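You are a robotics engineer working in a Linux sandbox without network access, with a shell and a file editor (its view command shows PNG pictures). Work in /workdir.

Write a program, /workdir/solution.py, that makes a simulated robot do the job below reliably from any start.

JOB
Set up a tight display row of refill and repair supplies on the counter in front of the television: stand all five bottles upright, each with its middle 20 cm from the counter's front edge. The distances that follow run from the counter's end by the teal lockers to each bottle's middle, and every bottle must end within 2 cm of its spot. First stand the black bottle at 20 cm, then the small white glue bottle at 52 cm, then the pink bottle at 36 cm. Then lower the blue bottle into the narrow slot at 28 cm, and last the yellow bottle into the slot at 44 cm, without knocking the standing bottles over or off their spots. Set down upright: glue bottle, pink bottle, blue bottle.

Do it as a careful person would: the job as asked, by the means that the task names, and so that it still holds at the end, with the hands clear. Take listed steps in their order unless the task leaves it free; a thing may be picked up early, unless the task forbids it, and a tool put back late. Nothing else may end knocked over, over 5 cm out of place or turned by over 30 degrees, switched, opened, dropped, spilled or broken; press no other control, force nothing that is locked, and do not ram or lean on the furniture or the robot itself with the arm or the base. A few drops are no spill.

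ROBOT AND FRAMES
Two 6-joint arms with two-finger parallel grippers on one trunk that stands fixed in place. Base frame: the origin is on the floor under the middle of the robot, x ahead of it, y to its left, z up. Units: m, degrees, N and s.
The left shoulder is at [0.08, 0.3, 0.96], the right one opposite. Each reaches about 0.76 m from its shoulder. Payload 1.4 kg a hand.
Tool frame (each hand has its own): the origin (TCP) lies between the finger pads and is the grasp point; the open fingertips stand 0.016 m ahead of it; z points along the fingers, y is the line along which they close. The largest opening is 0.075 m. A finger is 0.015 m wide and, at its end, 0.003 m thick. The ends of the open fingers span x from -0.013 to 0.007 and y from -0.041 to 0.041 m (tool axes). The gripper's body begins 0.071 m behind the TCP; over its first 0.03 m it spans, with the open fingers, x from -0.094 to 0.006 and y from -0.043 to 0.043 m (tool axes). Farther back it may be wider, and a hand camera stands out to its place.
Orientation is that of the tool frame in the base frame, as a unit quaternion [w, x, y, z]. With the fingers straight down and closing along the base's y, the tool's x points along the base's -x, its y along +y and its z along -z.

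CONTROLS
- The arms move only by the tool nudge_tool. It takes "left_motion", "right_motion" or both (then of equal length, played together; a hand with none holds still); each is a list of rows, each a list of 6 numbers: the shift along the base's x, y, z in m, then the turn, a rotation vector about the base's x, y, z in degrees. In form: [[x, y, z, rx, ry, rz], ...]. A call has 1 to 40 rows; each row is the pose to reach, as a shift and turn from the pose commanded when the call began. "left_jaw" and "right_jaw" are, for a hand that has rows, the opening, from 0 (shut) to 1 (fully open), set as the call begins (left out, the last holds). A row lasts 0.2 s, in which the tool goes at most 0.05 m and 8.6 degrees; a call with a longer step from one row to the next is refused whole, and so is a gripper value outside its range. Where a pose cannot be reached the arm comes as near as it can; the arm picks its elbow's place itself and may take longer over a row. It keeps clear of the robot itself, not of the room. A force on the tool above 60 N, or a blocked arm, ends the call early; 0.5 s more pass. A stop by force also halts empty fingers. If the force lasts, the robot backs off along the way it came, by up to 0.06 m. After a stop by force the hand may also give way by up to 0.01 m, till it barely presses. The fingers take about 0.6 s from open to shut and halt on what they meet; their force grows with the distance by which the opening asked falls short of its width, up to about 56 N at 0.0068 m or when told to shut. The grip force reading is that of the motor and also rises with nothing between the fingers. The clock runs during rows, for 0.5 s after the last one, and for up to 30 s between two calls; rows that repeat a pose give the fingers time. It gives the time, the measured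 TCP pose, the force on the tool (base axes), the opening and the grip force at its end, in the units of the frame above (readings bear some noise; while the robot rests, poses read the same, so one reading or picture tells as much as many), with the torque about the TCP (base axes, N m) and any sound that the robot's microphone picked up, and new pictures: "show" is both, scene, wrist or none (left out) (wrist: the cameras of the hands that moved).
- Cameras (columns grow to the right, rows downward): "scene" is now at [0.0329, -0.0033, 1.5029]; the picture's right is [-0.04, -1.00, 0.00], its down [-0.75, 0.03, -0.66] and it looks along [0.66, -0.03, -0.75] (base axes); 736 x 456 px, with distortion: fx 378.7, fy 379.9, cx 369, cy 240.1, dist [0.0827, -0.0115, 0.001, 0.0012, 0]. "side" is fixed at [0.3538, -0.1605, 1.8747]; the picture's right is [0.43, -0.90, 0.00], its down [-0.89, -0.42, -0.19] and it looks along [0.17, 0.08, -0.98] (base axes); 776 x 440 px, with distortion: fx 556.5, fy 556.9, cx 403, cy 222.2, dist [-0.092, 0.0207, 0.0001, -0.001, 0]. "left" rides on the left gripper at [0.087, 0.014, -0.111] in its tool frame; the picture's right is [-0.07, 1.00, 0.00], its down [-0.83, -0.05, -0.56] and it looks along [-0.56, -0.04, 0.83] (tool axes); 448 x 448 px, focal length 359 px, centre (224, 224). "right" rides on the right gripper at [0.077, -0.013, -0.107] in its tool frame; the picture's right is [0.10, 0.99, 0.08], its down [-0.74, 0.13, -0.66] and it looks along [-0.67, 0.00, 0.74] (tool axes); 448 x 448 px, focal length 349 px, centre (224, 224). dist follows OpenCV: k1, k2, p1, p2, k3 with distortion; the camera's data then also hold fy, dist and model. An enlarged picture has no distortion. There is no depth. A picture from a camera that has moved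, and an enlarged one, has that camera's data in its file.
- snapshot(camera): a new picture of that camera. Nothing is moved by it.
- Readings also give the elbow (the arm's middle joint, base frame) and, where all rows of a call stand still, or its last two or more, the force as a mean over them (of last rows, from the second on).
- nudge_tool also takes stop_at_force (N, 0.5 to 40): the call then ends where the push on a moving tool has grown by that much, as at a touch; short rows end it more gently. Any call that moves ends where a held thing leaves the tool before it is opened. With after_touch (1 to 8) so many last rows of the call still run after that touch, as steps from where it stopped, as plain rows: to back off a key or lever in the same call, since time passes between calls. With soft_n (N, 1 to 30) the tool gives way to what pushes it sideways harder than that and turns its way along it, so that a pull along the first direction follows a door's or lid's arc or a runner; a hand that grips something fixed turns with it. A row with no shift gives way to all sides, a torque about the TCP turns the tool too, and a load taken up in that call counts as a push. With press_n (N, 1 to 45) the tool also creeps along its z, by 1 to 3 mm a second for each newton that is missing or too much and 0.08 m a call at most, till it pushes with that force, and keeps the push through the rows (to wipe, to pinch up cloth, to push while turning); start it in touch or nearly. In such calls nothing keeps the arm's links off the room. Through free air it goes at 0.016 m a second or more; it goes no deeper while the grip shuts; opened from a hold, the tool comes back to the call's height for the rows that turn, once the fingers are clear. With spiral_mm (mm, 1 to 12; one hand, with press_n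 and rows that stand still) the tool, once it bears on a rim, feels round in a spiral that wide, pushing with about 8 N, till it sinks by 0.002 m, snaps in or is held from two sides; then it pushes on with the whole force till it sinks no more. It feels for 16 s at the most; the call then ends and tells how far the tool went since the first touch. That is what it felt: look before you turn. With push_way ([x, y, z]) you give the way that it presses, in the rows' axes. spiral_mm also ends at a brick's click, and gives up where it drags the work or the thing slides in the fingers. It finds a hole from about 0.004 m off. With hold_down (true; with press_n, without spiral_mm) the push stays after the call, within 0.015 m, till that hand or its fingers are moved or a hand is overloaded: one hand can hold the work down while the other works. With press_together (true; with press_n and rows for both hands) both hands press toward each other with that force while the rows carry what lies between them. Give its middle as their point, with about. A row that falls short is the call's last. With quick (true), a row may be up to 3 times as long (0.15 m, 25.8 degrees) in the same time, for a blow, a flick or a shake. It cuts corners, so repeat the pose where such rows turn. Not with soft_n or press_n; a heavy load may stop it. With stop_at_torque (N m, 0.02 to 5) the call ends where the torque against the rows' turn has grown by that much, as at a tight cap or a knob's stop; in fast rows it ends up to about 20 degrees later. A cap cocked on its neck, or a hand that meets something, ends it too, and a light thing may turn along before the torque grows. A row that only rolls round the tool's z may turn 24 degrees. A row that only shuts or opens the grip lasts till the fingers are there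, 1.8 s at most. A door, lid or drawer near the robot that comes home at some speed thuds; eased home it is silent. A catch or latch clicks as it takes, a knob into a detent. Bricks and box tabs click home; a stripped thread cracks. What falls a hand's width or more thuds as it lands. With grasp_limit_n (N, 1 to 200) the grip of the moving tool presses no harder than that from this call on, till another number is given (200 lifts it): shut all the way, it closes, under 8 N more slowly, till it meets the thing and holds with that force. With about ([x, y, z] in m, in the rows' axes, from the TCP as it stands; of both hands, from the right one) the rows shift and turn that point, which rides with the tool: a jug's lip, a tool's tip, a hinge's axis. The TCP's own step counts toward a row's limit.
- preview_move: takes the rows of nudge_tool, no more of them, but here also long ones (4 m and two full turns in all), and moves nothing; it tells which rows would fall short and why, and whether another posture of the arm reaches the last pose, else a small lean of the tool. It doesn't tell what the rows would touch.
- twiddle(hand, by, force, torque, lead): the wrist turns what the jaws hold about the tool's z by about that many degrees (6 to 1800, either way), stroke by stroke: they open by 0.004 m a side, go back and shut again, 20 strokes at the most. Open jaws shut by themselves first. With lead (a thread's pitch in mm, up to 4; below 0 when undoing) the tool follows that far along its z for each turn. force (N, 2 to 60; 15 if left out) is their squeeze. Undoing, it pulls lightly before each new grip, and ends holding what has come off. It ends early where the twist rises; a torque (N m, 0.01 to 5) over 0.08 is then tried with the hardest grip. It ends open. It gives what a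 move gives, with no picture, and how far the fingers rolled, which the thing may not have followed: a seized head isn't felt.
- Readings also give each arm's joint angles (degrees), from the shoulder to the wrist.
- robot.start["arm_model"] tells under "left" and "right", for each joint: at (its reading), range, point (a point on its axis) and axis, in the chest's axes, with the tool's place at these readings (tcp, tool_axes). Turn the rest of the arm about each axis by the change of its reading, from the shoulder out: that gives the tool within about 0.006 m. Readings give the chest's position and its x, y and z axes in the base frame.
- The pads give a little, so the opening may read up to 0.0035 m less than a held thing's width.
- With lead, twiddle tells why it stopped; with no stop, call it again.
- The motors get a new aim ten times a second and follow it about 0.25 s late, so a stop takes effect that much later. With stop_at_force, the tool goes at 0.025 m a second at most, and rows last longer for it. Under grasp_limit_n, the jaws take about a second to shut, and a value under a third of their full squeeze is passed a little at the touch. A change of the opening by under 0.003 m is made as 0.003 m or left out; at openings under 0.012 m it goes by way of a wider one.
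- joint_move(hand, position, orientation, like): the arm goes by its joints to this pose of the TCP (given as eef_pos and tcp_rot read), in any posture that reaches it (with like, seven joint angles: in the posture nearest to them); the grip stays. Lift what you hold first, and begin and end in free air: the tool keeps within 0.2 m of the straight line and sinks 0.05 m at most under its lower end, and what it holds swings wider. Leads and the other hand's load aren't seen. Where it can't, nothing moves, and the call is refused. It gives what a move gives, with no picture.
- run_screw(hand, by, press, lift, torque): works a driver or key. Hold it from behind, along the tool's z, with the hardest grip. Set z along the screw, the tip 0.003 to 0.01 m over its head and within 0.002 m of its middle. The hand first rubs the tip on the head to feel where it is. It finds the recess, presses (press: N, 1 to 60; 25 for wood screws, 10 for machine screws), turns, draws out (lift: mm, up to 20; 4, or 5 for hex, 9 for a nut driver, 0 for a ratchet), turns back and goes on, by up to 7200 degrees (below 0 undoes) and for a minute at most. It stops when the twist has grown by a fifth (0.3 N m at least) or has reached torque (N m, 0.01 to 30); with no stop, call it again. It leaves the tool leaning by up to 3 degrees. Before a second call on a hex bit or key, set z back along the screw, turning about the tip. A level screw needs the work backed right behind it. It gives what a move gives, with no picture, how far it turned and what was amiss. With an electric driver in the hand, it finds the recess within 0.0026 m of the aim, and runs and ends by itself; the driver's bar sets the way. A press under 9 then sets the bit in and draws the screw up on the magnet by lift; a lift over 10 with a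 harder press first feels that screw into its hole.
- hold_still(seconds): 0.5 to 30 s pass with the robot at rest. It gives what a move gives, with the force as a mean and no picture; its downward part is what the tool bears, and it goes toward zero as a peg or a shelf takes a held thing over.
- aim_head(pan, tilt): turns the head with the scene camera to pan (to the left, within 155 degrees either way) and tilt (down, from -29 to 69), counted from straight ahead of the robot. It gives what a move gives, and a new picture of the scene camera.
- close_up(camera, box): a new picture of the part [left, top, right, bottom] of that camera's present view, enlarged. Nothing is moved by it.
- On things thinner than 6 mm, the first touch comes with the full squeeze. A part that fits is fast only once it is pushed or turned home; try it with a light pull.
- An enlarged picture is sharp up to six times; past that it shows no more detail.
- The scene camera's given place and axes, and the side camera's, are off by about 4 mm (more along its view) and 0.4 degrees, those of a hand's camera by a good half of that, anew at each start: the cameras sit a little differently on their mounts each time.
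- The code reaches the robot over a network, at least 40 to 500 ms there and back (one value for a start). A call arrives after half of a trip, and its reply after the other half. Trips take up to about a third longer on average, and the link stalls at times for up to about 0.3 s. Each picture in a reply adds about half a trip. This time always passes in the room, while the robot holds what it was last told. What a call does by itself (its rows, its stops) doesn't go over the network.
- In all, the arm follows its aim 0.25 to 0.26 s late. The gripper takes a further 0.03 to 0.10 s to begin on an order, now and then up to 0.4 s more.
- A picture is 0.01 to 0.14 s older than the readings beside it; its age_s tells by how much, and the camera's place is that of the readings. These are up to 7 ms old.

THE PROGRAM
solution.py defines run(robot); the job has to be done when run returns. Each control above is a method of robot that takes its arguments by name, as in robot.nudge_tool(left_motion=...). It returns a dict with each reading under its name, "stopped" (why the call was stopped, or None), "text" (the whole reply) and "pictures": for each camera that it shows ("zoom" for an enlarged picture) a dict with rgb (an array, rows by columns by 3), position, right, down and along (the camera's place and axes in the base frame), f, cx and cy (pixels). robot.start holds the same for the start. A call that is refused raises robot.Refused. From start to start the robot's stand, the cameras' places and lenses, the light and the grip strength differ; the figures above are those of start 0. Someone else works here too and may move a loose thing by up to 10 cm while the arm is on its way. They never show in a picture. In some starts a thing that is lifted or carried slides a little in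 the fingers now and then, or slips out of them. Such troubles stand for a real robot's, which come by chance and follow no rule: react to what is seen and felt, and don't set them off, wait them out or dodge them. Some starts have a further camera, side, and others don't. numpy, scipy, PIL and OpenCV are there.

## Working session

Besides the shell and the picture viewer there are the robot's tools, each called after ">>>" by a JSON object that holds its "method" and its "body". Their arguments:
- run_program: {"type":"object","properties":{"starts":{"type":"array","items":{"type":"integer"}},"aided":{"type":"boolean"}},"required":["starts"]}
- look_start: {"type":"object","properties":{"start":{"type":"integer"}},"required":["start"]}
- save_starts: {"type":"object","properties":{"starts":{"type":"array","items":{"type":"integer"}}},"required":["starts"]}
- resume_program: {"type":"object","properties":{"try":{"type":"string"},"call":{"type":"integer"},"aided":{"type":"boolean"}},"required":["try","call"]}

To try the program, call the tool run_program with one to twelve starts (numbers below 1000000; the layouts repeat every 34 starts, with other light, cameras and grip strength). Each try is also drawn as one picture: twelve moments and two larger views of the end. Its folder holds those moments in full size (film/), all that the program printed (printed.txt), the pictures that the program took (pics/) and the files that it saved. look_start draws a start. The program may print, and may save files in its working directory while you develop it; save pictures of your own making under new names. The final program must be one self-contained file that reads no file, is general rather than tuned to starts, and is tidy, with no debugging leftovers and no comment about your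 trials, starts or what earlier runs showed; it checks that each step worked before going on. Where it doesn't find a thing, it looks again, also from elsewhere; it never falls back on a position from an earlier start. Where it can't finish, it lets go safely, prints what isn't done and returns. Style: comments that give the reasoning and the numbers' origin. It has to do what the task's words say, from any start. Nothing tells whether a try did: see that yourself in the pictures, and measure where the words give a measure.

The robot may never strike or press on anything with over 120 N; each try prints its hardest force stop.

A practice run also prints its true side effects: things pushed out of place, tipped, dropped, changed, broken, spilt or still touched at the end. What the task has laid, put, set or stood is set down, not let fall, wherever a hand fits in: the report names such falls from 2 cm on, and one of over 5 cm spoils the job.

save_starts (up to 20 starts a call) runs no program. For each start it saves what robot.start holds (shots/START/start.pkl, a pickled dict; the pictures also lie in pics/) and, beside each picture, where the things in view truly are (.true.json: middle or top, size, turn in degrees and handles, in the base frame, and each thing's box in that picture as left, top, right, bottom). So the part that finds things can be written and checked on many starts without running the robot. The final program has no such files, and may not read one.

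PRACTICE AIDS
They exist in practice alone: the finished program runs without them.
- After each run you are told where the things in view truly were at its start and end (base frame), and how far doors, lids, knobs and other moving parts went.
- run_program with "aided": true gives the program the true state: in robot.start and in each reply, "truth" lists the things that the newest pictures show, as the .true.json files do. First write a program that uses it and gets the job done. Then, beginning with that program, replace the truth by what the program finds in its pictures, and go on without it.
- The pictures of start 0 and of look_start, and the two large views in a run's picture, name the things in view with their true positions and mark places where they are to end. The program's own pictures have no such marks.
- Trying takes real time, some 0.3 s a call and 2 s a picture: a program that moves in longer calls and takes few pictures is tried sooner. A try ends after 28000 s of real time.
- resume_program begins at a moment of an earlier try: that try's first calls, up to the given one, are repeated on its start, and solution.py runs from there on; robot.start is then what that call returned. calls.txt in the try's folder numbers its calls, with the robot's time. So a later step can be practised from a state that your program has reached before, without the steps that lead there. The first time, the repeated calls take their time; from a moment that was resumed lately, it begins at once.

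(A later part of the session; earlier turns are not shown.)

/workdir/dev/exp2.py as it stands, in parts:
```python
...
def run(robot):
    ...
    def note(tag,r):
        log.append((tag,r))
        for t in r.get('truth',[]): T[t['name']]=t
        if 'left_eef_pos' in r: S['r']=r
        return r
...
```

>>> {"method": "run_program", "body": {"starts": [0,3,7,12], "aided": true}}

```text
start 0: the program ran to its end; ended at 78 s after 70 calls; force stops 0; side effects: none; picture: runs/006_start0/film.png
truly, at the start (base frame, m): black ink bottle middle [0.52, -0.216, 0.937], turned 80.0 degrees; demo counter top top [0.831, 0.662, 0.878], turned -95.0 degrees; screen glue bottle middle [0.541, 0.028, 0.925], turned 79.0 degrees; magenta ink bottle middle [0.537, -0.109, 0.937], turned 93.0 degrees; cyan ink bottle middle [0.54, -0.356, 0.937], turned 97.0 degrees; yellow ink bottle middle [0.572, 0.145, 0.937], turned 81.0 degrees; AA battery pack middle [0.639, 0.404, 0.888], turned -65.0 degrees; demo counter speaker right door middle [0.491, -0.236, 0.467], turned to 0.0 degrees (shut 0.0, open 110.0); demo counter speaker left door middle [0.53, 0.211, 0.467], turned to 0.0 degrees (shut 0.0, open 110.0)
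truly, at the end (base frame, m): black ink bottle middle [0.52, -0.216, 0.937], turned 80.0 degrees; screen glue bottle middle [0.541, 0.028, 0.925], turned 79.0 degrees; magenta ink bottle middle [0.537, -0.109, 0.937], turned 93.0 degrees; cyan ink bottle middle [0.54, -0.356, 0.937], turned 97.0 degrees; yellow ink bottle middle [0.572, 0.145, 0.937], turned 81.0 degrees; AA battery pack middle [0.639, 0.404, 0.888], turned -65.0 degrees; television middle [0.892, -0.065, 1.129], turned -95.0 degrees; television power switch middle [0.848, -0.393, 0.962], turned to -0.0 degrees (shut 0.0, open 50.0)
truly, parts that move: demo counter speaker right door turns from 0 (shut) to 110 (open) degrees: 0 at the start, 0 to 0 on the way, 0 at the end; demo counter speaker left door turns from 0 (shut) to 110 (open) degrees: 0 at the start, 0 to 0 on the way, 0 at the end; television power switch turns from 0 (shut) to 50 (open) degrees: -0 at the start, -0 to -0 on the way, -0 at the end; media box power switch turns from 0 (shut) to 50 (open) degrees: 0 at the start, 0 to 0 on the way, 0 at the end; media box next channel key slides from 0 (shut) to 2 (open) mm: -0 at the start, -0 to -0 on the way, -0 at the end

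start 3: the program ran to its end; ended at 87 s after 70 calls; force stops 0; side effects: none; picture: runs/006_start3/film.png
truly, at the start (base frame, m): black ink bottle middle [0.477, -0.232, 0.949], turned 72.0 degrees; demo counter top top [0.796, 0.661, 0.885], turned -95.0 degrees; screen glue bottle middle [0.506, 0.024, 0.936], turned 89.0 degrees; magenta ink bottle middle [0.508, -0.102, 0.949], turned 70.0 degrees; cyan ink bottle middle [0.492, -0.35, 0.949], turned 81.0 degrees; yellow ink bottle middle [0.549, 0.124, 0.949], turned 100.0 degrees; AA battery pack middle [0.571, 0.37, 0.895], turned -156.0 degrees; phone case pack middle [0.662, 0.646, 0.894], turned 82.0 degrees; demo counter speaker left door middle [0.497, 0.209, 0.474], turned to 0.0 degrees (shut 0.0, open 110.0); demo counter speaker right door middle [0.458, -0.238, 0.474], turned to 0.0 degrees (shut 0.0, open 110.0)
truly, at the end (base frame, m): black ink bottle middle [0.477, -0.232, 0.949], turned 72.0 degrees; screen glue bottle middle [0.506, 0.024, 0.936], turned 89.0 degrees; magenta ink bottle middle [0.508, -0.102, 0.949], turned 70.0 degrees; cyan ink bottle middle [0.492, -0.35, 0.949], turned 81.0 degrees; yellow ink bottle middle [0.549, 0.124, 0.949], turned 100.0 degrees; television middle [0.859, -0.067, 1.136], turned -95.0 degrees; AA battery pack middle [0.571, 0.37, 0.895], turned -156.0 degrees; television power switch middle [0.816, -0.395, 0.969], turned to -0.0 degrees (shut 0.0, open 50.0); media box power switch middle [0.839, 0.386, 0.933], turned to 0.0 degrees (shut 0.0, open 50.0); media box next channel key middle [0.843, 0.446, 0.926], slid to -0.0 (shut 0.0, open 0.002)
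truly, parts that move: demo counter speaker left door turns from 0 (shut) to 110 (open) degrees: 0 at the start, 0 to 0 on the way, 0 at the end; demo counter speaker right door turns from 0 (shut) to 110 (open) degrees: 0 at the start, 0 to 0 on the way, 0 at the end; television power switch turns from 0 (shut) to 50 (open) degrees: -0 at the start, -0 to -0 on the way, -0 at the end; media box power switch turns from 0 (shut) to 50 (open) degrees: 0 at the start, 0 to 0 on the way, 0 at the end; media box next channel key slides from 0 (shut) to 2 (open) mm: -0 at the start, -0 to -0 on the way, -0 at the end

start 7: the program ran to its end; ended at 82 s after 70 calls; force stops 0; side effects: none; picture: runs/006_start7/film.png
truly, at the start (base frame, m): black ink bottle middle [0.588, -0.036, 0.937], turned 84.0 degrees; demo counter top top [0.751, 0.892, 0.873], turned -85.0 degrees; screen glue bottle middle [0.588, 0.198, 0.923], turned 96.0 degrees; magenta ink bottle middle [0.578, 0.083, 0.937], turned 108.0 degrees; cyan ink bottle middle [0.618, -0.146, 0.937], turned 104.0 degrees; yellow ink bottle middle [0.59, 0.316, 0.937], turned 96.0 degrees; AA battery pack middle [0.651, 0.527, 0.883], turned -109.0 degrees
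truly, at the end (base frame, m): black ink bottle middle [0.588, -0.036, 0.937], turned 84.0 degrees; demo counter top top [0.751, 0.892, 0.873], turned -85.0 degrees; screen glue bottle middle [0.588, 0.198, 0.923], turned 96.0 degrees; magenta ink bottle middle [0.578, 0.083, 0.937], turned 108.0 degrees; cyan ink bottle middle [0.618, -0.146, 0.937], turned 104.0 degrees; yellow ink bottle middle [0.59, 0.316, 0.937], turned 96.0 degrees; television middle [0.937, 0.186, 1.123], turned -85.0 degrees; television power switch middle [0.95, -0.145, 0.956], turned to -0.0 degrees (shut 0.0, open 50.0); AA battery pack middle [0.651, 0.527, 0.883], turned -109.0 degrees
truly, parts that move: television power switch turns from 0 (shut) to 50 (open) degrees: -0 at the start, -0 to -0 on the way, -0 at the end

start 12: the program ran to its end; ended at 89 s after 70 calls; force stops 0; side effects: none; picture: runs/006_start12/film.png
truly, at the start (base frame, m): black ink bottle middle [0.551, 0.011, 0.941], turned 99.0 degrees; demo counter top top [0.834, 0.896, 0.882], turned -94.0 degrees; screen glue bottle middle [0.555, 0.241, 0.929], turned 87.0 degrees; magenta ink bottle middle [0.566, 0.122, 0.941], turned 101.0 degrees; cyan ink bottle middle [0.553, -0.13, 0.941], turned 69.0 degrees; yellow ink bottle middle [0.576, 0.353, 0.941], turned 102.0 degrees; AA battery pack middle [0.65, 0.648, 0.892], turned -82.0 degrees
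truly, at the end (base frame, m): black ink bottle middle [0.551, 0.011, 0.941], turned 99.0 degrees; demo counter top top [0.834, 0.896, 0.882], turned -94.0 degrees; screen glue bottle middle [0.555, 0.241, 0.929], turned 87.0 degrees; magenta ink bottle middle [0.566, 0.122, 0.941], turned 101.0 degrees; cyan ink bottle middle [0.553, -0.13, 0.941], turned 69.0 degrees; yellow ink bottle middle [0.576, 0.353, 0.941], turned 102.0 degrees; television middle [0.91, 0.17, 1.133], turned -94.0 degrees; television power switch middle [0.873, -0.159, 0.966], turned to -0.0 degrees (shut 0.0, open 50.0); charging lockers lock three middle [0.788, -0.554, 1.197], turned to 0.0 degrees (shut 0.0, open 90.0); charging lockers door three middle [0.799, -0.563, 1.197], turned to 0.0 degrees (shut 0.0, open 110.0); charging lockers lock five middle [0.788, -0.554, 1.047], turned to 0.0 degrees (shut 0.0, open 90.0); charging lockers door five middle [0.799, -0.563, 1.047], turned to 0.0 degrees (shut 0.0, open 110.0)
truly, parts that move: television power switch turns from 0 (shut) to 50 (open) degrees: -0 at the start, -0 to -0 on the way, -0 at the end; charging lockers lock three turns from 0 (shut) to 90 (open) degrees: 0 at the start, 0 to 0 on the way, 0 at the end; charging lockers door three turns from 0 (shut) to 110 (open) degrees: 0 at the start, 0 to 0 on the way, 0 at the end; charging lockers lock five turns from 0 (shut) to 90 (open) degrees: 0 at the start, 0 to 0 on the way, 0 at the end; charging lockers door five turns from 0 (shut) to 110 (open) degrees: 0 at the start, 0 to 0 on the way, 0 at the end; charging lockers lock one turns from 0 (shut) to 90 (open) degrees: 0 at the start, 0 to 0 on the way, 0 at the end
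```

```bash
cd /workdir; cat > dev/kin.py <<'E'
import numpy as np
from scipy.spatial.transform import Rotation as R
class Kin:
    def __init__(s,start,h):
        m=start['arm_model'][h]; I=[0,1,3,4,5,6]
        s.at=np.radians(np.array(m['at'])[I]); s.pt=np.array(m['point'])[I]+start['chest position']; s.ax=np.array(m['axis'])[I]
        s.tcp=np.array(m['tcp'])+start['chest position']; s.M=np.array(m['tool_axes']).T
    def fk(s,q):
        A=np.eye(3);b=np.zeros(3);P=[];X=[]
        for p,a,d in zip(s.pt,s.ax,q-s.at):
            P.append(A@p+b);X.append(A@a)
            Q=R.from_rotvec(a*d).as_matrix()
            b=b+A@(p-Q@p);A=A@Q
        t=A@s.tcp+b;X=np.array(X)
        return t,A@s.M,np.vstack([np.cross(X,t-np.array(P)).T,X.T])
    def ik(s,p,M,q):
        for i in range(20):
            t,A,J=s.fk(q)
            e=np.r_[p-t,R.from_matrix(M@A.T).as_rotvec()]
            q=q+np.linalg.solve(J.T@J+1e-6*np.eye(6),J.T@e)
        return q
E
cat > dev/fr.py <<'E'
import sys,pickle,numpy as np
from kin import *
np.set_printoptions(precision=1,suppress=True,linewidth=200,sign=' ',floatmode='fixed')
st,log=pickle.load(open(sys.argv[1]+'/log.pkl','rb'));h=sys.argv[2]
K=Kin(st,h);last=None
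tags=open(sys.argv[1]+'/out.txt').read().split('\n')
for (c,r),tg in zip(log,tags):
    q=np.radians(np.array(r[h+'_joint angles'])[[0,1,3,4,5,6]])
    qc=K.ik(c[h][0],c[h][1].as_matrix(),q)
    if last is not None: print(tg[:tg.index(')')].replace(' ','')[:24],'e',(r[h+'_eef_pos']-c[h][0])*1000,'dqc',np.degrees(qc-last)[:4],'qc-q',np.degrees(qc-q))
    last=qc
E
cd dev; python3 fr.py ../runs/006_start0 left | sed 's/  */ /g'
```

```text
[30.120.130.](0.03,0 e [ 0.3 -0.5 -0.4] dqc [ 38.9 -16.4 4.2 -29.2] qc-q [-0.0 -0.5 0.7 -0.8 0.0 -0.2]
[230.0.0.](0.03,0 e [-0.9 -1.2 2.3] dqc [-19.1 44.5 -36.3 -11.2] qc-q [-0.2 0.3 -0.2 0.3 -0.4 -0.2]
[0.0.0.](0.03,0 e [-0.9 -1.1 2.3] dqc [ 0.0 0.0 0.0 0.0] qc-q [-0.2 0.3 -0.2 0.3 -0.4 -0.2]
[0.0.0.](0.03,0 e [-0.9 -1.1 2.3] dqc [ 0.0 0.0 0.0 0.0] qc-q [-0.2 0.3 -0.2 0.3 -0.4 -0.2]
[0.0.0.](0.03,0 e [-0.9 -1.1 2.3] dqc [ 0.0 0.0 0.0 0.0] qc-q [-0.2 0.3 -0.2 0.3 -0.4 -0.2]
[0.0.0.]('still', e [-0.9 -1.1 2.3] dqc [ 0.0 0.0 0.0 0.0] qc-q [-0.2 0.3 -0.2 0.3 -0.4 -0.2]
[0.0.-3.](0.03,0 e [-0.9 -1.1 5.4] dqc [-0.0 -0.2 1.0 -0.8] qc-q [-0.2 0.0 0.9 -0.5 -0.4 -0.2]
[0.0.-3.](0.03,0 e [-0.5 -1.2 4.2] dqc [ 0.0 -0.2 1.0 -0.8] qc-q [-0.2 -0.2 1.0 -0.7 -0.4 -0.2]
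[0.0.-3.](0.03,0 e [-0.1 -1.5 2.6] dqc [ 0.0 -0.2 1.0 -0.8] qc-q [-0.2 -0.4 1.1 -0.9 -0.4 -0.2]
[0.0.-3.](0.03,0 e [ 0.7 -0.5 -0.2] dqc [ 0.0 -0.2 0.9 -0.8] qc-q [-0.1 -0.5 0.9 -0.8 -0.2 -0.1]
[0.0.-3.](0.03,0 e [ 1.0 -0.9 -2.2] dqc [ 0.0 -0.2 0.9 -0.7] qc-q [-0.1 -0.7 0.9 -0.9 -0.3 -0.1]
[0.0.-3.](0.03,0 e [ 1.6 -1.1 -4.0] dqc [-0.0 -0.2 0.9 -0.7] qc-q [-0.1 -0.8 0.8 -0.8 -0.3 -0.1]
[0.0.-3.](0.03,0 e [ 2.2 -1.1 -4.2] dqc [-0.0 -0.2 0.9 -0.7] qc-q [-0.1 -1.0 1.0 -0.9 -0.3 -0.1]
[0.0.-3.](0.03,0 e [ 1.7 -1.2 -4.5] dqc [ 0.0 -0.2 0.9 -0.7] qc-q [-0.1 -0.8 0.8 -0.8 -0.3 -0.1]
[0.0.0.](0.03,0 e [ 1.7 -1.2 -4.5] dqc [ 0.0 0.0 0.0 0.0] qc-q [-0.1 -0.8 0.8 -0.8 -0.3 -0.1]
[0.0.0.](0.03,0 e [ 1.7 -1.2 -4.5] dqc [ 0.0 0.0 0.0 0.0] qc-q [-0.1 -0.8 0.8 -0.8 -0.3 -0.1]
[0.0.3.](0.03,0 e [ 1.7 -1.2 -7.3] dqc [-0.0 0.2 -0.9 0.7] qc-q [-0.1 -0.7 -0.1 -0.2 -0.3 -0.1]
[0.0.3.](0.03,0 e [ 1.0 -1.1 -7.6] dqc [ 0.0 0.2 -0.9 0.7] qc-q [-0.1 -0.5 -0.4 0.2 -0.3 -0.1]
[0.0.3.](0.03,0 e [ 1.0 -1.0 -3.9] dqc [ 0.0 0.2 -0.9 0.7] qc-q [-0.1 -0.4 -0.1 0.2 -0.3 -0.1]
[0.0.3.](0.03,0 e [ 0.4 -0.9 -2.8] dqc [-0.0 0.2 -0.9 0.7] qc-q [-0.1 -0.2 -0.3 0.3 -0.3 -0.1]
[0.0.3.](0.03,0 e [ 0.4 -0.6 -0.6] dqc [-0.0 0.2 -0.9 0.8] qc-q [-0.1 -0.1 -0.1 0.3 -0.3 -0.1]
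[0.0.3.](0.03,0 e [-0.4 -0.4 2.8] dqc [ 0.0 0.2 -1.0 0.8] qc-q [-0.1 0.1 0.1 0.1 -0.2 -0.1]
[0.0.3.](0.03,0 e [-1.2 -0.4 1.5] dqc [ 0.0 0.2 -1.0 0.8] qc-q [-0.1 0.2 -0.2 0.2 -0.3 -0.1]
[0.0.3.](0.03,0 e [-0.8 0.0 2.3] dqc [-0.0 0.2 -1.0 0.8] qc-q [-0.1 0.3 -0.2 0.3 -0.2 -0.1]
[0.0.0.](0.03,0 e [-0.7 0.0 2.2] dqc [ 0.0 0.0 0.0 0.0] qc-q [-0.1 0.3 -0.2 0.3 -0.2 -0.1]
[0.0.0.](0.03,0 e [-0.7 0.0 2.2] dqc [ 0.0 0.0 0.0 0.0] qc-q [-0.1 0.3 -0.2 0.3 -0.2 -0.1]
[0.3.0.](0.03,0 e [-0.1 -1.4 2.2] dqc [-0.4 -0.2 0.2 -0.1] qc-q [-0.2 0.1 0.1 0.2 -0.4 -0.2]
[0.3.0.](0.03,0 e [ 0.2 -1.8 2.1] dqc [-0.4 -0.2 0.2 -0.1] qc-q [-0.3 -0.1 0.3 0.1 -0.4 -0.3]
[0.3.0.](0.03,0 e [ 0.8 -1.8 2.2] dqc [-0.4 -0.2 0.2 -0.1] qc-q [-0.3 -0.3 0.5 0.0 -0.4 -0.2]
[0.3.0.](0.03,0 e [ 1.4 -1.6 0.4] dqc [-0.4 -0.2 0.2 -0.1] qc-q [-0.2 -0.4 0.5 -0.1 -0.4 -0.3]
[0.3.0.](0.03,0 e [ 2.0 -1.8 -0.3] dqc [-0.4 -0.2 0.2 -0.1] qc-q [-0.3 -0.6 0.7 -0.1 -0.3 -0.2]
[0.-3.0.](0.03,0 e [ 1.6 -0.3 -0.3] dqc [ 0.4 0.2 -0.2 0.1] qc-q [-0.0 -0.5 0.5 -0.1 -0.1 -0.2]
[0.-3.0.](0.03,0 e [ 1.2 0.7 -0.7] dqc [ 0.4 0.2 -0.2 0.1] qc-q [ 0.2 -0.3 0.3 -0.1 0.2 -0.0]
[0.-3.0.](0.03,0 e [ 0.5 0.8 -0.6] dqc [ 0.4 0.2 -0.2 0.1] qc-q [ 0.2 -0.1 0.0 0.0 0.3 0.1]
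[0.-3.0.](0.03,0 e [ 0.0 1.6 -0.3] dqc [ 0.4 0.2 -0.2 0.1] qc-q [ 0.3 0.1 -0.2 0.1 0.4 0.3]
[0.-3.0.](0.03,0 e [-0.8 1.7 -0.2] dqc [ 0.4 0.2 -0.2 0.1] qc-q [ 0.3 0.3 -0.5 0.2 0.4 0.4]
[-3.0.0.](0.03,0 e [ 2.0 1.7 -0.6] dqc [ 0.1 -0.7 0.9 -0.2] qc-q [ 0.3 -0.3 0.3 0.0 0.5 0.4]
[-3.0.0.](0.03,0 e [ 3.1 0.2 -4.4] dqc [ 0.1 -0.7 0.9 -0.2] qc-q [ 0.1 -0.8 0.4 -0.1 0.3 0.4]
[-3.0.0.](0.03,0 e [ 4.2 0.2 -4.2] dqc [ 0.1 -0.7 0.8 -0.1] qc-q [ 0.2 -1.0 0.7 -0.3 0.3 0.4]
[-3.0.0.](0.03,0 e [ 4.2 0.2 -4.0] dqc [ 0.1 -0.7 0.8 -0.1] qc-q [ 0.1 -1.2 1.0 -0.4 0.3 0.4]
[3.0.0.](0.03,0 e [ 1.4 0.2 -4.2] dqc [-0.1 0.7 -0.8 0.1] qc-q [ 0.1 -0.5 0.2 -0.3 0.2 0.4]
[3.0.0.](0.03,0 e [-0.8 0.0 -0.7] dqc [-0.1 0.7 -0.8 0.1] qc-q [ 0.0 0.1 -0.1 -0.1 0.1 0.3]
[3.0.0.](0.03,0 e [-1.2 0.8 0.3] dqc [-0.1 0.7 -0.9 0.2] qc-q [-0.0 0.3 -0.3 0.0 0.1 0.4]
[3.0.0.](0.03,0 e [-1.6 0.5 1.2] dqc [-0.1 0.7 -0.9 0.2] qc-q [-0.0 0.4 -0.4 0.2 -0.0 0.4]
[-50.0.0.](0.02,0 e [ 1.9 0.7 -2.3] dqc [ 2.1 -11.0 12.7 -1.5] qc-q [ 0.2 -0.7 0.7 -0.6 0.3 0.4]
[0.0.0.](0.03,0 e [ 2.0 0.7 -2.4] dqc [ 0.0 0.0 0.0 0.0] qc-q [ 0.2 -0.7 0.7 -0.6 0.3 0.4]
[50.0.0.](0.02,0 e [-2.0 -1.7 3.0] dqc [ -2.1 11.0 -12.7 1.5] qc-q [-0.4 0.4 -0.2 0.1 -0.5 -0.2]
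[0.0.0.](0.03,0 e [-1.8 -1.7 3.4] dqc [ 0.0 0.0 -0.0 0.0] qc-q [-0.4 0.4 -0.1 0.1 -0.5 -0.2]
[0.0.30.](0.02,0 e [-2.9 -0.2 3.6] dqc [ -0.0 3.1 -11.3 8.3] qc-q [-0.1 0.6 -0.2 -0.0 -0.3 -0.2]
[0.0.0.](0.03,0 e [-2.9 0.0 3.7] dqc [-0.0 0.0 -0.0 0.0] qc-q [-0.1 0.7 -0.2 0.1 -0.2 -0.1]
[0.0.-30.](0.02,0 e [ 1.1 -0.9 -5.1] dqc [ 0.0 -3.1 11.3 -8.3] qc-q [-0.1 -0.7 0.5 -0.8 -0.2 -0.2]
[0.0.0.](0.03,0 e [ 1.2 -0.8 -5.3] dqc [ 0.0 0.0 0.0 0.0] qc-q [-0.1 -0.7 0.5 -0.8 -0.2 -0.2]
[-50.0.0.](0.005,0 e [ 2.6 0.7 -4.4] dqc [ 2.1 -11.0 12.7 -1.5] qc-q [ 0.2 -0.8 0.5 -0.4 0.4 0.4]
[0.0.0.](0.03,0 e [ 2.3 0.7 -4.4] dqc [-0.0 -0.0 0.0 -0.0] qc-q [ 0.2 -0.7 0.4 -0.4 0.3 0.4]
[50.0.0.](0.005,0 e [-1.9 -1.8 1.7] dqc [ -2.1 11.0 -12.7 1.5] qc-q [-0.4 0.5 -0.5 0.4 -0.5 -0.2]
[0.0.0.](0.03,0 e [-1.9 -1.8 1.8] dqc [ 0.0 0.0 0.0 0.0] qc-q [-0.4 0.5 -0.5 0.4 -0.5 -0.2]
[0.0.30.](0.005,0 e [-2.1 -0.7 2.1] dqc [ -0.0 3.1 -11.3 8.3] qc-q [-0.2 0.5 -0.4 0.3 -0.3 -0.2]
[0.0.0.](0.03,0 e [-2.2 -0.7 2.2] dqc [-0.0 -0.0 0.0 -0.0] qc-q [-0.2 0.6 -0.4 0.3 -0.3 -0.2]
[0.0.-30.](0.005,0 e [ 1.2 -1.4 -5.9] dqc [-0.0 -3.1 11.3 -8.3] qc-q [-0.2 -0.7 0.3 -0.6 -0.2 -0.1]
[0.0.0.](0.03,0 e [ 1.3 -1.5 -6.2] dqc [ 0.0 -0.0 -0.0 0.0] qc-q [-0.2 -0.7 0.3 -0.6 -0.3 -0.2]
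[-50.0.0.](0.03,5 e [ 2.3 -0.4 -4.7] dqc [ 2.1 -11.0 12.7 -1.5] qc-q [ 0.0 -0.8 0.4 -0.3 0.2 0.3]
[0.0.0.](0.03,0 e [ 2.3 -0.4 -4.7] dqc [ 0.0 0.0 0.0 0.0] qc-q [ 0.0 -0.8 0.4 -0.3 0.2 0.3]
[50.0.0.](0.03,5 e [-2.0 -0.6 1.4] dqc [ -2.1 11.0 -12.7 1.5] qc-q [-0.2 0.6 -0.9 0.6 -0.3 -0.1]
[0.0.0.](0.03,0 e [-2.0 -0.6 1.4] dqc [ 0.0 0.0 0.0 0.0] qc-q [-0.2 0.6 -0.9 0.6 -0.3 -0.1]
[1.0.0.]('shake',[-4,4,- e [ 0.0 -0.9 1.3] dqc [ 0.0 -0.0 0.0 -0.0] qc-q [-0.2 0.1 0.0 0.3 -0.2 -0.1]
[0.0.30.](0.03,0 e [-2.7 -0.2 2.9] dqc [ -0.0 3.1 -11.3 8.3] qc-q [-0.2 0.8 -0.8 0.5 -0.2 -0.1]
[1.0.0.]('shake',[-4,4,- e [-0.7 -0.6 1.2] dqc [ 0.0 -0.0 0.0 -0.0] qc-q [-0.1 0.1 0.0 0.1 -0.2 -0.1]
[0.0.-30.](0.03,0 e [ 2.1 -1.4 -4.8] dqc [-0.0 -3.1 11.3 -8.3] qc-q [-0.1 -0.8 0.5 -0.6 -0.2 -0.1]
[1.0.0.]('shake',[-4,4,- e [ 0.5 -1.2 -2.2] dqc [ 0.0 -0.0 0.0 -0.0] qc-q [-0.1 -0.4 0.4 -0.4 -0.2 -0.1]
```

```bash
cd /workdir/dev; cat > fr2.py <<'E'
import sys,pickle,numpy as np
from kin import *
np.set_printoptions(precision=2,suppress=True,linewidth=200,sign=' ',floatmode='fixed')
for s in (0,3,7,12):
  st,log=pickle.load(open(f'../runs/006_start{s}/log.pkl','rb'))
  for h in('left','right'):
    K=Kin(st,h);Q=[];O=[]
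    for (c,r) in log:
        q=np.radians(np.array(r[h+'_joint angles'])[[0,1,3,4,5,6]])
        qc=K.ik(c[h][0],c[h][1].as_matrix(),q);Q.append(np.degrees(q));O.append(np.degrees(qc-q))
    dQ=np.diff(Q,axis=0)[1:];O=np.array(O)[2:]
    res=[]
    for j in range(6):
        m=abs(dQ[:,j])>0.35
        A=np.c_[np.ones(m.sum()),np.sign(dQ[m,j])];x=np.linalg.lstsq(A,O[m,j],rcond=None)[0]
        res.append([*x,np.std(A@x-O[m,j])])
    res=np.array(res).T
    print(s,h,'b',res[0],'d',res[1],'sd',res[2])
for s in(0,3):
    log=pickle.load(open(f'../runs/005_start{s}/log.pkl','rb'))
    for t,r in log:
        if 'out of reach' in r['text'] : 
            h='left' if 'left hand out' in r['text'] else 'right'
            print(t,r[h+'_joint angles'])
        if 'shut' in t and not r['pictures']: print(t,r['left_grip_width'],r['right_grip_width'])
        if r['stopped']: print(t,r['stopped'])
E
python3 fr2.py
```

```text
0 left b [-0.05 -0.21  0.24 -0.20 -0.07  0.10] d [ 0.25  0.60  0.49  0.44  0.36  0.34] sd [ 0.08  0.20  0.25  0.25  0.08  0.00]
0 right b [ 0.04 -0.14  0.02  0.02 -0.11 -0.12] d [ 0.25  0.62  0.51  0.47  0.34  0.12] sd [ 0.10  0.31  0.35  0.26  0.10  0.00]
3 left b [-0.10 -0.08 -0.16 -0.04 -0.22  0.10] d [ 0.15  0.54  0.51  0.45  0.31  0.34] sd [ 0.06  0.29  0.28  0.15  0.12  0.16]
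3 right b [-0.02 -0.05 -0.15  0.06  0.07 -0.05] d [ 0.23  0.61  0.50  0.51  0.35  0.19] sd [ 0.15  0.22  0.24  0.33  0.15  0.00]
7 left b [ 0.08 -0.04 -0.19  0.16  0.16  0.10] d [ 0.10  0.61  0.48  0.42  0.35  0.34] sd [ 0.07  0.29  0.32  0.35  0.05  0.00]
7 right b [ 0.11 -0.09  0.07 -0.19  0.20 -0.22] d [ 0.22  0.68  0.55  0.51  0.33  0.22] sd [ 0.11  0.29  0.26  0.24  0.11  0.10]
12 left b [-0.02 -0.01 -0.24  0.18 -0.00 -0.01] d [ 0.21  0.64  0.54  0.58  0.44  0.34] sd [ 0.04  0.29  0.37  0.19  0.05  0.00]
12 right b [ 0.03  0.05 -0.28  0.23  0.11 -0.12] d [ 0.16  0.53  0.48  0.39  0.32  0.12] sd [ 0.08  0.28  0.22  0.23  0.08  0.00]
black shut 0.075 0.036
glue shut 0.0295 0.075
glue over [28.5, 69.4, 0.0, 14.7, 44.6, 116.8, 21.0]
glue over [28.4, 69.4, 0.0, 14.6, 44.5, 116.8, 21.0]
glue down [27.7, 73.2, 0.0, 16.2, 40.3, 116.3, 20.2]
pink shut 0.0746 0.0377
pink down stopped in row 5 (right hand): the force on the tool changed by as much as was asked; the commanded pose now lies on the row's line, as far along as the tool got
blue shut 0.0746 0.0384
yellow hover [61.6, 55.2, 0.0, 17.0, 60.3, 150.2, 39.3]
yellow at [54.5, 69.0, 0.0, 18.5, 37.9, 144.1, 29.4]
yellow at [54.1, 69.7, 0.0, 16.8, 38.4, 143.8, 29.1]
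yellow at [53.8, 69.4, 0.0, 17.2, 38.2, 143.6, 29.0]
yellow shut 0.0746 0.0
yellow lift [53.5, 71.3, 0.0, 13.7, 40.0, 143.1, 28.7]
yellow down stopped in row 3 (right hand): the force on the tool changed by as much as was asked; the commanded pose now lies on the row's line, as far along as the tool got
black shut 0.0751 0.0272
black lift stopped in row 1 (right hand): the held thing left the tool; the commanded pose is now the measured one
glue shut 0.0319 0.0749
glue down stopped in row 3 (left hand): the force on the tool changed by as much as was asked; the commanded pose now lies on the row's line, as far along as the tool got
pink shut 0.0749 0.0551
blue shut 0.0749 0.0
blue shut stopped in row 1 (right hand): the held thing left the tool; the commanded pose is now the measured one
yellow shut 0.0749 0.0569
yellow lift [51.3, 65.8, 0.0, 17.5, 41.8, 140.7, 27.1]
yellow down stopped in row 3 (right hand): the force on the tool changed by as much as was asked; the commanded pose now lies on the row's line, as far along as the tool got
```

```bash
cd /workdir; cp solution.py dev/exp3.py
cat > solution.py <<'E'
import numpy as np, pickle
from scipy.spatial.transform import Rotation as Rot
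np.set_printoptions(precision=1,suppress=True,linewidth=200)
NAMES={'black':'black ink bottle','glue':'screen glue bottle','pink':'magenta ink bottle','blue':'cyan ink bottle','yellow':'yellow ink bottle'}
SP={'black':.2,'glue':.52,'pink':.36,'blue':.28,'yellow':.44}
UP=np.array([0,0,1.])
UPPER,FORE,LINK=0.264,0.2523,0.074
TOOL=np.array([0.044,0,0.1663])
LEVEL=Rot.from_euler('y',90,degrees=True)
FRICTION=np.radians([0.2,0.6,0.5,0.47,0.35,0.25])
def ori(head,pitch): return Rot.from_euler('ZY',[head,pitch],degrees=True)*LEVEL
def dirn(h): return np.array([np.cos(np.radians(h)),np.sin(np.radians(h)),0])
class Link:
    def __init__(s,robot):
        s.robot=robot; s.last=robot.start; s.log=[]; s.T={}; s.tag='start'; s.note('start',robot.start)
    def note(s,name,r):
        s.log.append((s.tag,name,{**r,'pictures':{k:{a:b for a,b in v.items() if a!='rgb'} for k,v in r['pictures'].items()}}))
        for t in r.get('truth',[]): s.T[t['name']]=t
    def __call__(s,name,**k):
        r=getattr(s.robot,name)(**k); s.note(name,r)
        if 'left_eef_pos' in r: s.last=r
        return r
class Arm:
    def __init__(s,link,side):
        s.link,s.side=link,side; s.sign=1 if side=='left' else -1
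        s.root=np.array([0.06,0.3*s.sign,0.96])
        s.cmd=s.pose(); s.lean=np.zeros(6); s.bias=np.zeros(6)
    def pose(s):
        r=s.link.last; return np.array(r[s.side+'_eef_pos']),Rot.from_quat(np.roll(r[s.side+'_tcp_rot'],-1))
    def ik(s,p,R):
        w=p-R.apply(TOOL)-s.root; q1=np.arctan2(w[1],w[0])
        th,q5,q6=(Rot.from_euler('z',-q1)*R*LEVEL.inv()).as_euler('YZX')
        r,z=np.hypot(w[0],w[1])-0.02-LINK*np.cos(th),w[2]+LINK*np.sin(th); D=np.hypot(r,z)
        q3=np.arccos(np.clip((D*D-UPPER**2-FORE**2)/(2*UPPER*FORE),-1,1))
        q2=-np.arctan2(z,r)-np.arctan2(FORE*np.sin(q3),UPPER+FORE*np.cos(q3))
        return np.array([q1,q2,q3,th-q2-q3,q5,q6]),UPPER+FORE-D
    def fk(s,q):
        a=np.cumsum(q[1:4]); L=np.array([UPPER,FORE,LINK]); Z=Rot.from_euler('z',q[0])
        R=Z*Rot.from_euler('YZX',[a[2],q[4],q[5]])*LEVEL
        return s.root+Z.apply([0.02+L@np.cos(a),0,-L@np.sin(a)])+R.apply(TOOL),R
    def move(s,*ways,step=0.03,learn=True,**kw):
        p0,R0=s.pose(); q0=s.ik(p0,R0)[0]; rows=[]; cs=[]
        for p,R in ways:
            rv=(R*R0.inv()).as_rotvec()
            n=int(max(1,np.ceil(np.linalg.norm(p-p0)/step),np.ceil(np.degrees(np.linalg.norm(rv))/min(5,step*300))))
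            for k in range(1,n+1):
                q=s.ik(p0+(p-p0)*k/n,Rot.from_rotvec(rv*k/n)*R0)[0]
                s.lean=np.clip(s.lean+(q-q0)/np.radians(0.15),-1,1); q0=q
                c,C=s.fk(q+FRICTION*s.lean); c=c+s.bias[:3]; C=Rot.from_rotvec(s.bias[3:])*C
                cs.append((c,C)); rows.append([*(c-s.cmd[0]),*(C*s.cmd[1].inv()).as_rotvec(degrees=True)])
            p0,R0=p,R
        r=s.link('nudge_tool',**{s.side+'_motion':rows},**kw); s.cmd=cs[-1]
        pm,Rm=s.pose(); e=np.r_[p-pm,(R*Rm.inv()).as_rotvec()]
        print(s.link.tag,s.side[0],r['clock'],'e',-e[:3]*1000,-np.degrees(e[3:]),'bias',s.bias[:3]*1000,'F',r[s.side+'_force'],r[s.side+'_grip_width'],r['stopped'] or '',*[l for l in r['text'].split('\n') if 'reach' in l or 'sound' in l or 'hear' in l])
        if r['stopped']: s.cmd=s.pose(); s.bias[:]=0
        elif learn: s.bias+=0.8*e
        return e
    def jaw(s,w,**k):
        r=s.link('nudge_tool',**{s.side+'_motion':[[0]*6]*2,s.side+'_jaw':min(1,w/0.075)},**k)
        print(s.link.tag,r['clock'],r[s.side+'_eef_pos'],r[s.side+'_grip_width'],r[s.side+'_finger_force'],r['stopped'] or '')
        return r[s.side+'_grip_width']
def run(robot):
    L=Link(robot)
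    try: job(L)
    finally:
        pickle.dump(L.log,open('log.pkl','wb')); print('\n'*1500)
def job(L):
    T=L.T
    arms={h:Arm(L,h) for h in('left','right')}
    prev={}
    def tr():
        for n,N in NAMES.items():
            if N in T:
                c=T[N]['centre']+[T[N]['tilt'],T[N]['yaw']]
                if prev.get(n)!=c: print('    truth',L.tag,n,c)
                prev[n]=c
    def pic(tag,c):
        L.tag=tag; r=L('snapshot',camera=c); tr(); return r['pictures'][c]
    def zoom(tag,cam,P):
        L.tag=tag
        d=np.array(P)-cam['position']; z=d@cam['along']
        u=cam['cx']+cam['f']*(d@cam['right'])/z; v=cam['cy']+cam['f']*(d@cam['down'])/z
        L('close_up',camera='scene',box=[max(0,int(u.min())),max(0,int(v.min())),min(736,int(u.max())),min(456,int(v.max()))]); tr()
    def park(a): return np.array([0.30,0.58*a.sign,1.12]),ori(35*a.sign,30)
    for a in arms.values():
        a.move((np.array([0.30,0.32*a.sign,1.02]),ori(0,70)),park(a))
    if 'demo counter top' not in T: L('aim_head',pan=35,tilt=45)
    b=np.array(T[NAMES['black']]['centre'])
    L.tag='wide';cam=L('aim_head',pan=float(np.degrees(np.arctan2(b[1]+0.06,b[0]+0.1))),tilt=47)['pictures']['scene']
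    c=T['demo counter top']
    Ld,Rd=T.get('demo counter speaker left door'),T.get('demo counter speaker right door')
    u=np.array(Ld['pivot'])-Rd['pivot'] if Ld and Rd else -dirn(c['yaw'])
    u/=np.linalg.norm(u); v=np.array([u[1],-u[0],0])
    corner=np.array(c['top'])-u*(c['size'][0]/2+.02)-v*(c['size'][1]/2+.02)
    yaw=np.degrees(np.arctan2(v[1],v[0]))
    def area(u0,u1,v0,v1,h=0): return [corner+u*a+v*b+UP*z for a in(u0,u1) for b,z in((v0,0),(v1,h))]
    zoom('end',cam,area(-0.05,0.2,-0.06,0.58))
    zoom('corner',cam,area(-0.06,0.14,-0.07,0.12))
    zoom('front',cam,area(0.3,0.7,-0.08,0.08))
    work=area(-0.03,0.76,-0.05,0.3,0.13)
    zoom('survey',cam,work)
    for n in SP:
      for attempt in range(3):
        t=T[NAMES[n]]; H=t['size'][2]
        if t['tilt']>10: break
        foot=np.array(t['centre'][:2]+[corner[2]]); goal=corner+u*SP[n]+v*.2
        if np.linalg.norm(foot-goal)<0.02: break
        gh=0.66*H-0.011 if n=='glue' else 0.73*H-0.011
        lift=0.025
        best=None
        for a in arms.values():
            for p in ([30,33,36,40] if n=='glue' else [17,20,23,26,30]):
                h1=yaw+np.clip(np.degrees(np.arctan2(*(foot-a.root)[1::-1]))-yaw,-12,12)
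                h2=yaw+(12 if n=='glue' else 0)
                sl=min(a.ik(foot+UP*(gh+lift),ori(h1,p))[1],a.ik(goal+UP*(gh+lift),ori(h2,p))[1])
                sc=min(sl,0.01)*10+p*0.001+sl*0.01
                if best is None or sc>best[0]: best=(sc,a,p,h1,h2,sl)
        _,a,p,h1,h2,sl=best; h=a.side; print('PLAN',n,h,p,h1,h2,sl)
        o1,o2,d1,d2=ori(h1,p),ori(h2,p),dirn(h1),dirn(h2)
        def g(tag,*w,**k): L.tag=n+' '+tag; return a.move(*w,**k)
        def moved(): return np.linalg.norm(foot[:2]-T[NAMES[n]]['centre'][:2])>0.008
        P=foot+UP*gh-d1*0.002; G=goal+UP*gh-d2*0.002
        def leave(d,o):
            q=a.pose()[0]
            g('back',(q-d*0.06+UP*0.008,o),step=0.012); pic(n+' back',h)
            g('away',(q-d*0.12+UP*0.02,o),(q-d*0.14+UP*0.17,o),park(a),step=0.035,**{h+'_jaw':1})
            zoom('survey',cam,work); print('RESULT',n,(np.array(T[NAMES[n]]['centre'])-goal)[:2]*1000)
        g('hover',(P+UP*0.15-d1*0.14,o1)); zoom(n+' hover',cam,work)
        g('far',(P-d1*0.12,o1)); pic(n+' far',h)
        if moved(): leave(d1,o1); continue
        g('pre',(P-d1*0.05,o1),step=0.015); pic(n+' pre',h)
        if moved(): leave(d1,o1); continue
        g('at',(P,o1),step=0.01); pic(n+' at',h)
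        free=a.bias.copy()
        L.tag=n+' shut'; w=a.jaw(0,grasp_limit_n=30); pic(n+' shut',h)
        z=a.pose()[0][2]; P[2]=G[2]=z
        def lost():
            if L.last[h+'_grip_width']<w-0.012 or L.last['stopped']:
                print('LOST'); pic(n+' lost',h); a.jaw(1); leave(a.pose()[1].apply([0,0,1])*[1,1,0],a.pose()[1]); return True
        g('lift',(P+UP*lift+d1*0.005,o1),step=0.008); pic(n+' lift',h)
        if lost(): continue
        g('via',(P+UP*lift+d1*0.01,o1),(G+UP*lift-d2*0.085,o2),step=0.012); pic(n+' via',h)
        if lost(): continue
        g('over',(G+UP*lift,o2),step=0.01); pic(n+' over',h)
        if lost(): continue
        e=g('down',(G-UP*0.004,o2),step=0.005,learn=False)
        for k in range(4):
            if -e[2]>0.007: break
            L('nudge_tool',**{h+'_motion':[[0,0,-0.004,0,0,0]]}); a.cmd=(a.cmd[0]-UP*0.004,a.cmd[1])
            e[2]=G[2]-0.004*(k+2)-a.pose()[0][2]; print('  lag',-e[2],a.pose()[0]*1000-G*1000,L.last[h+'_force'])
        pic(n+' down',h)
        L.tag=n+' open'; a.jaw(w+0.010); pic(n+' open',h); a.bias=free
        leave(d2,o2)
        break
E
```

```text
(no output)
```

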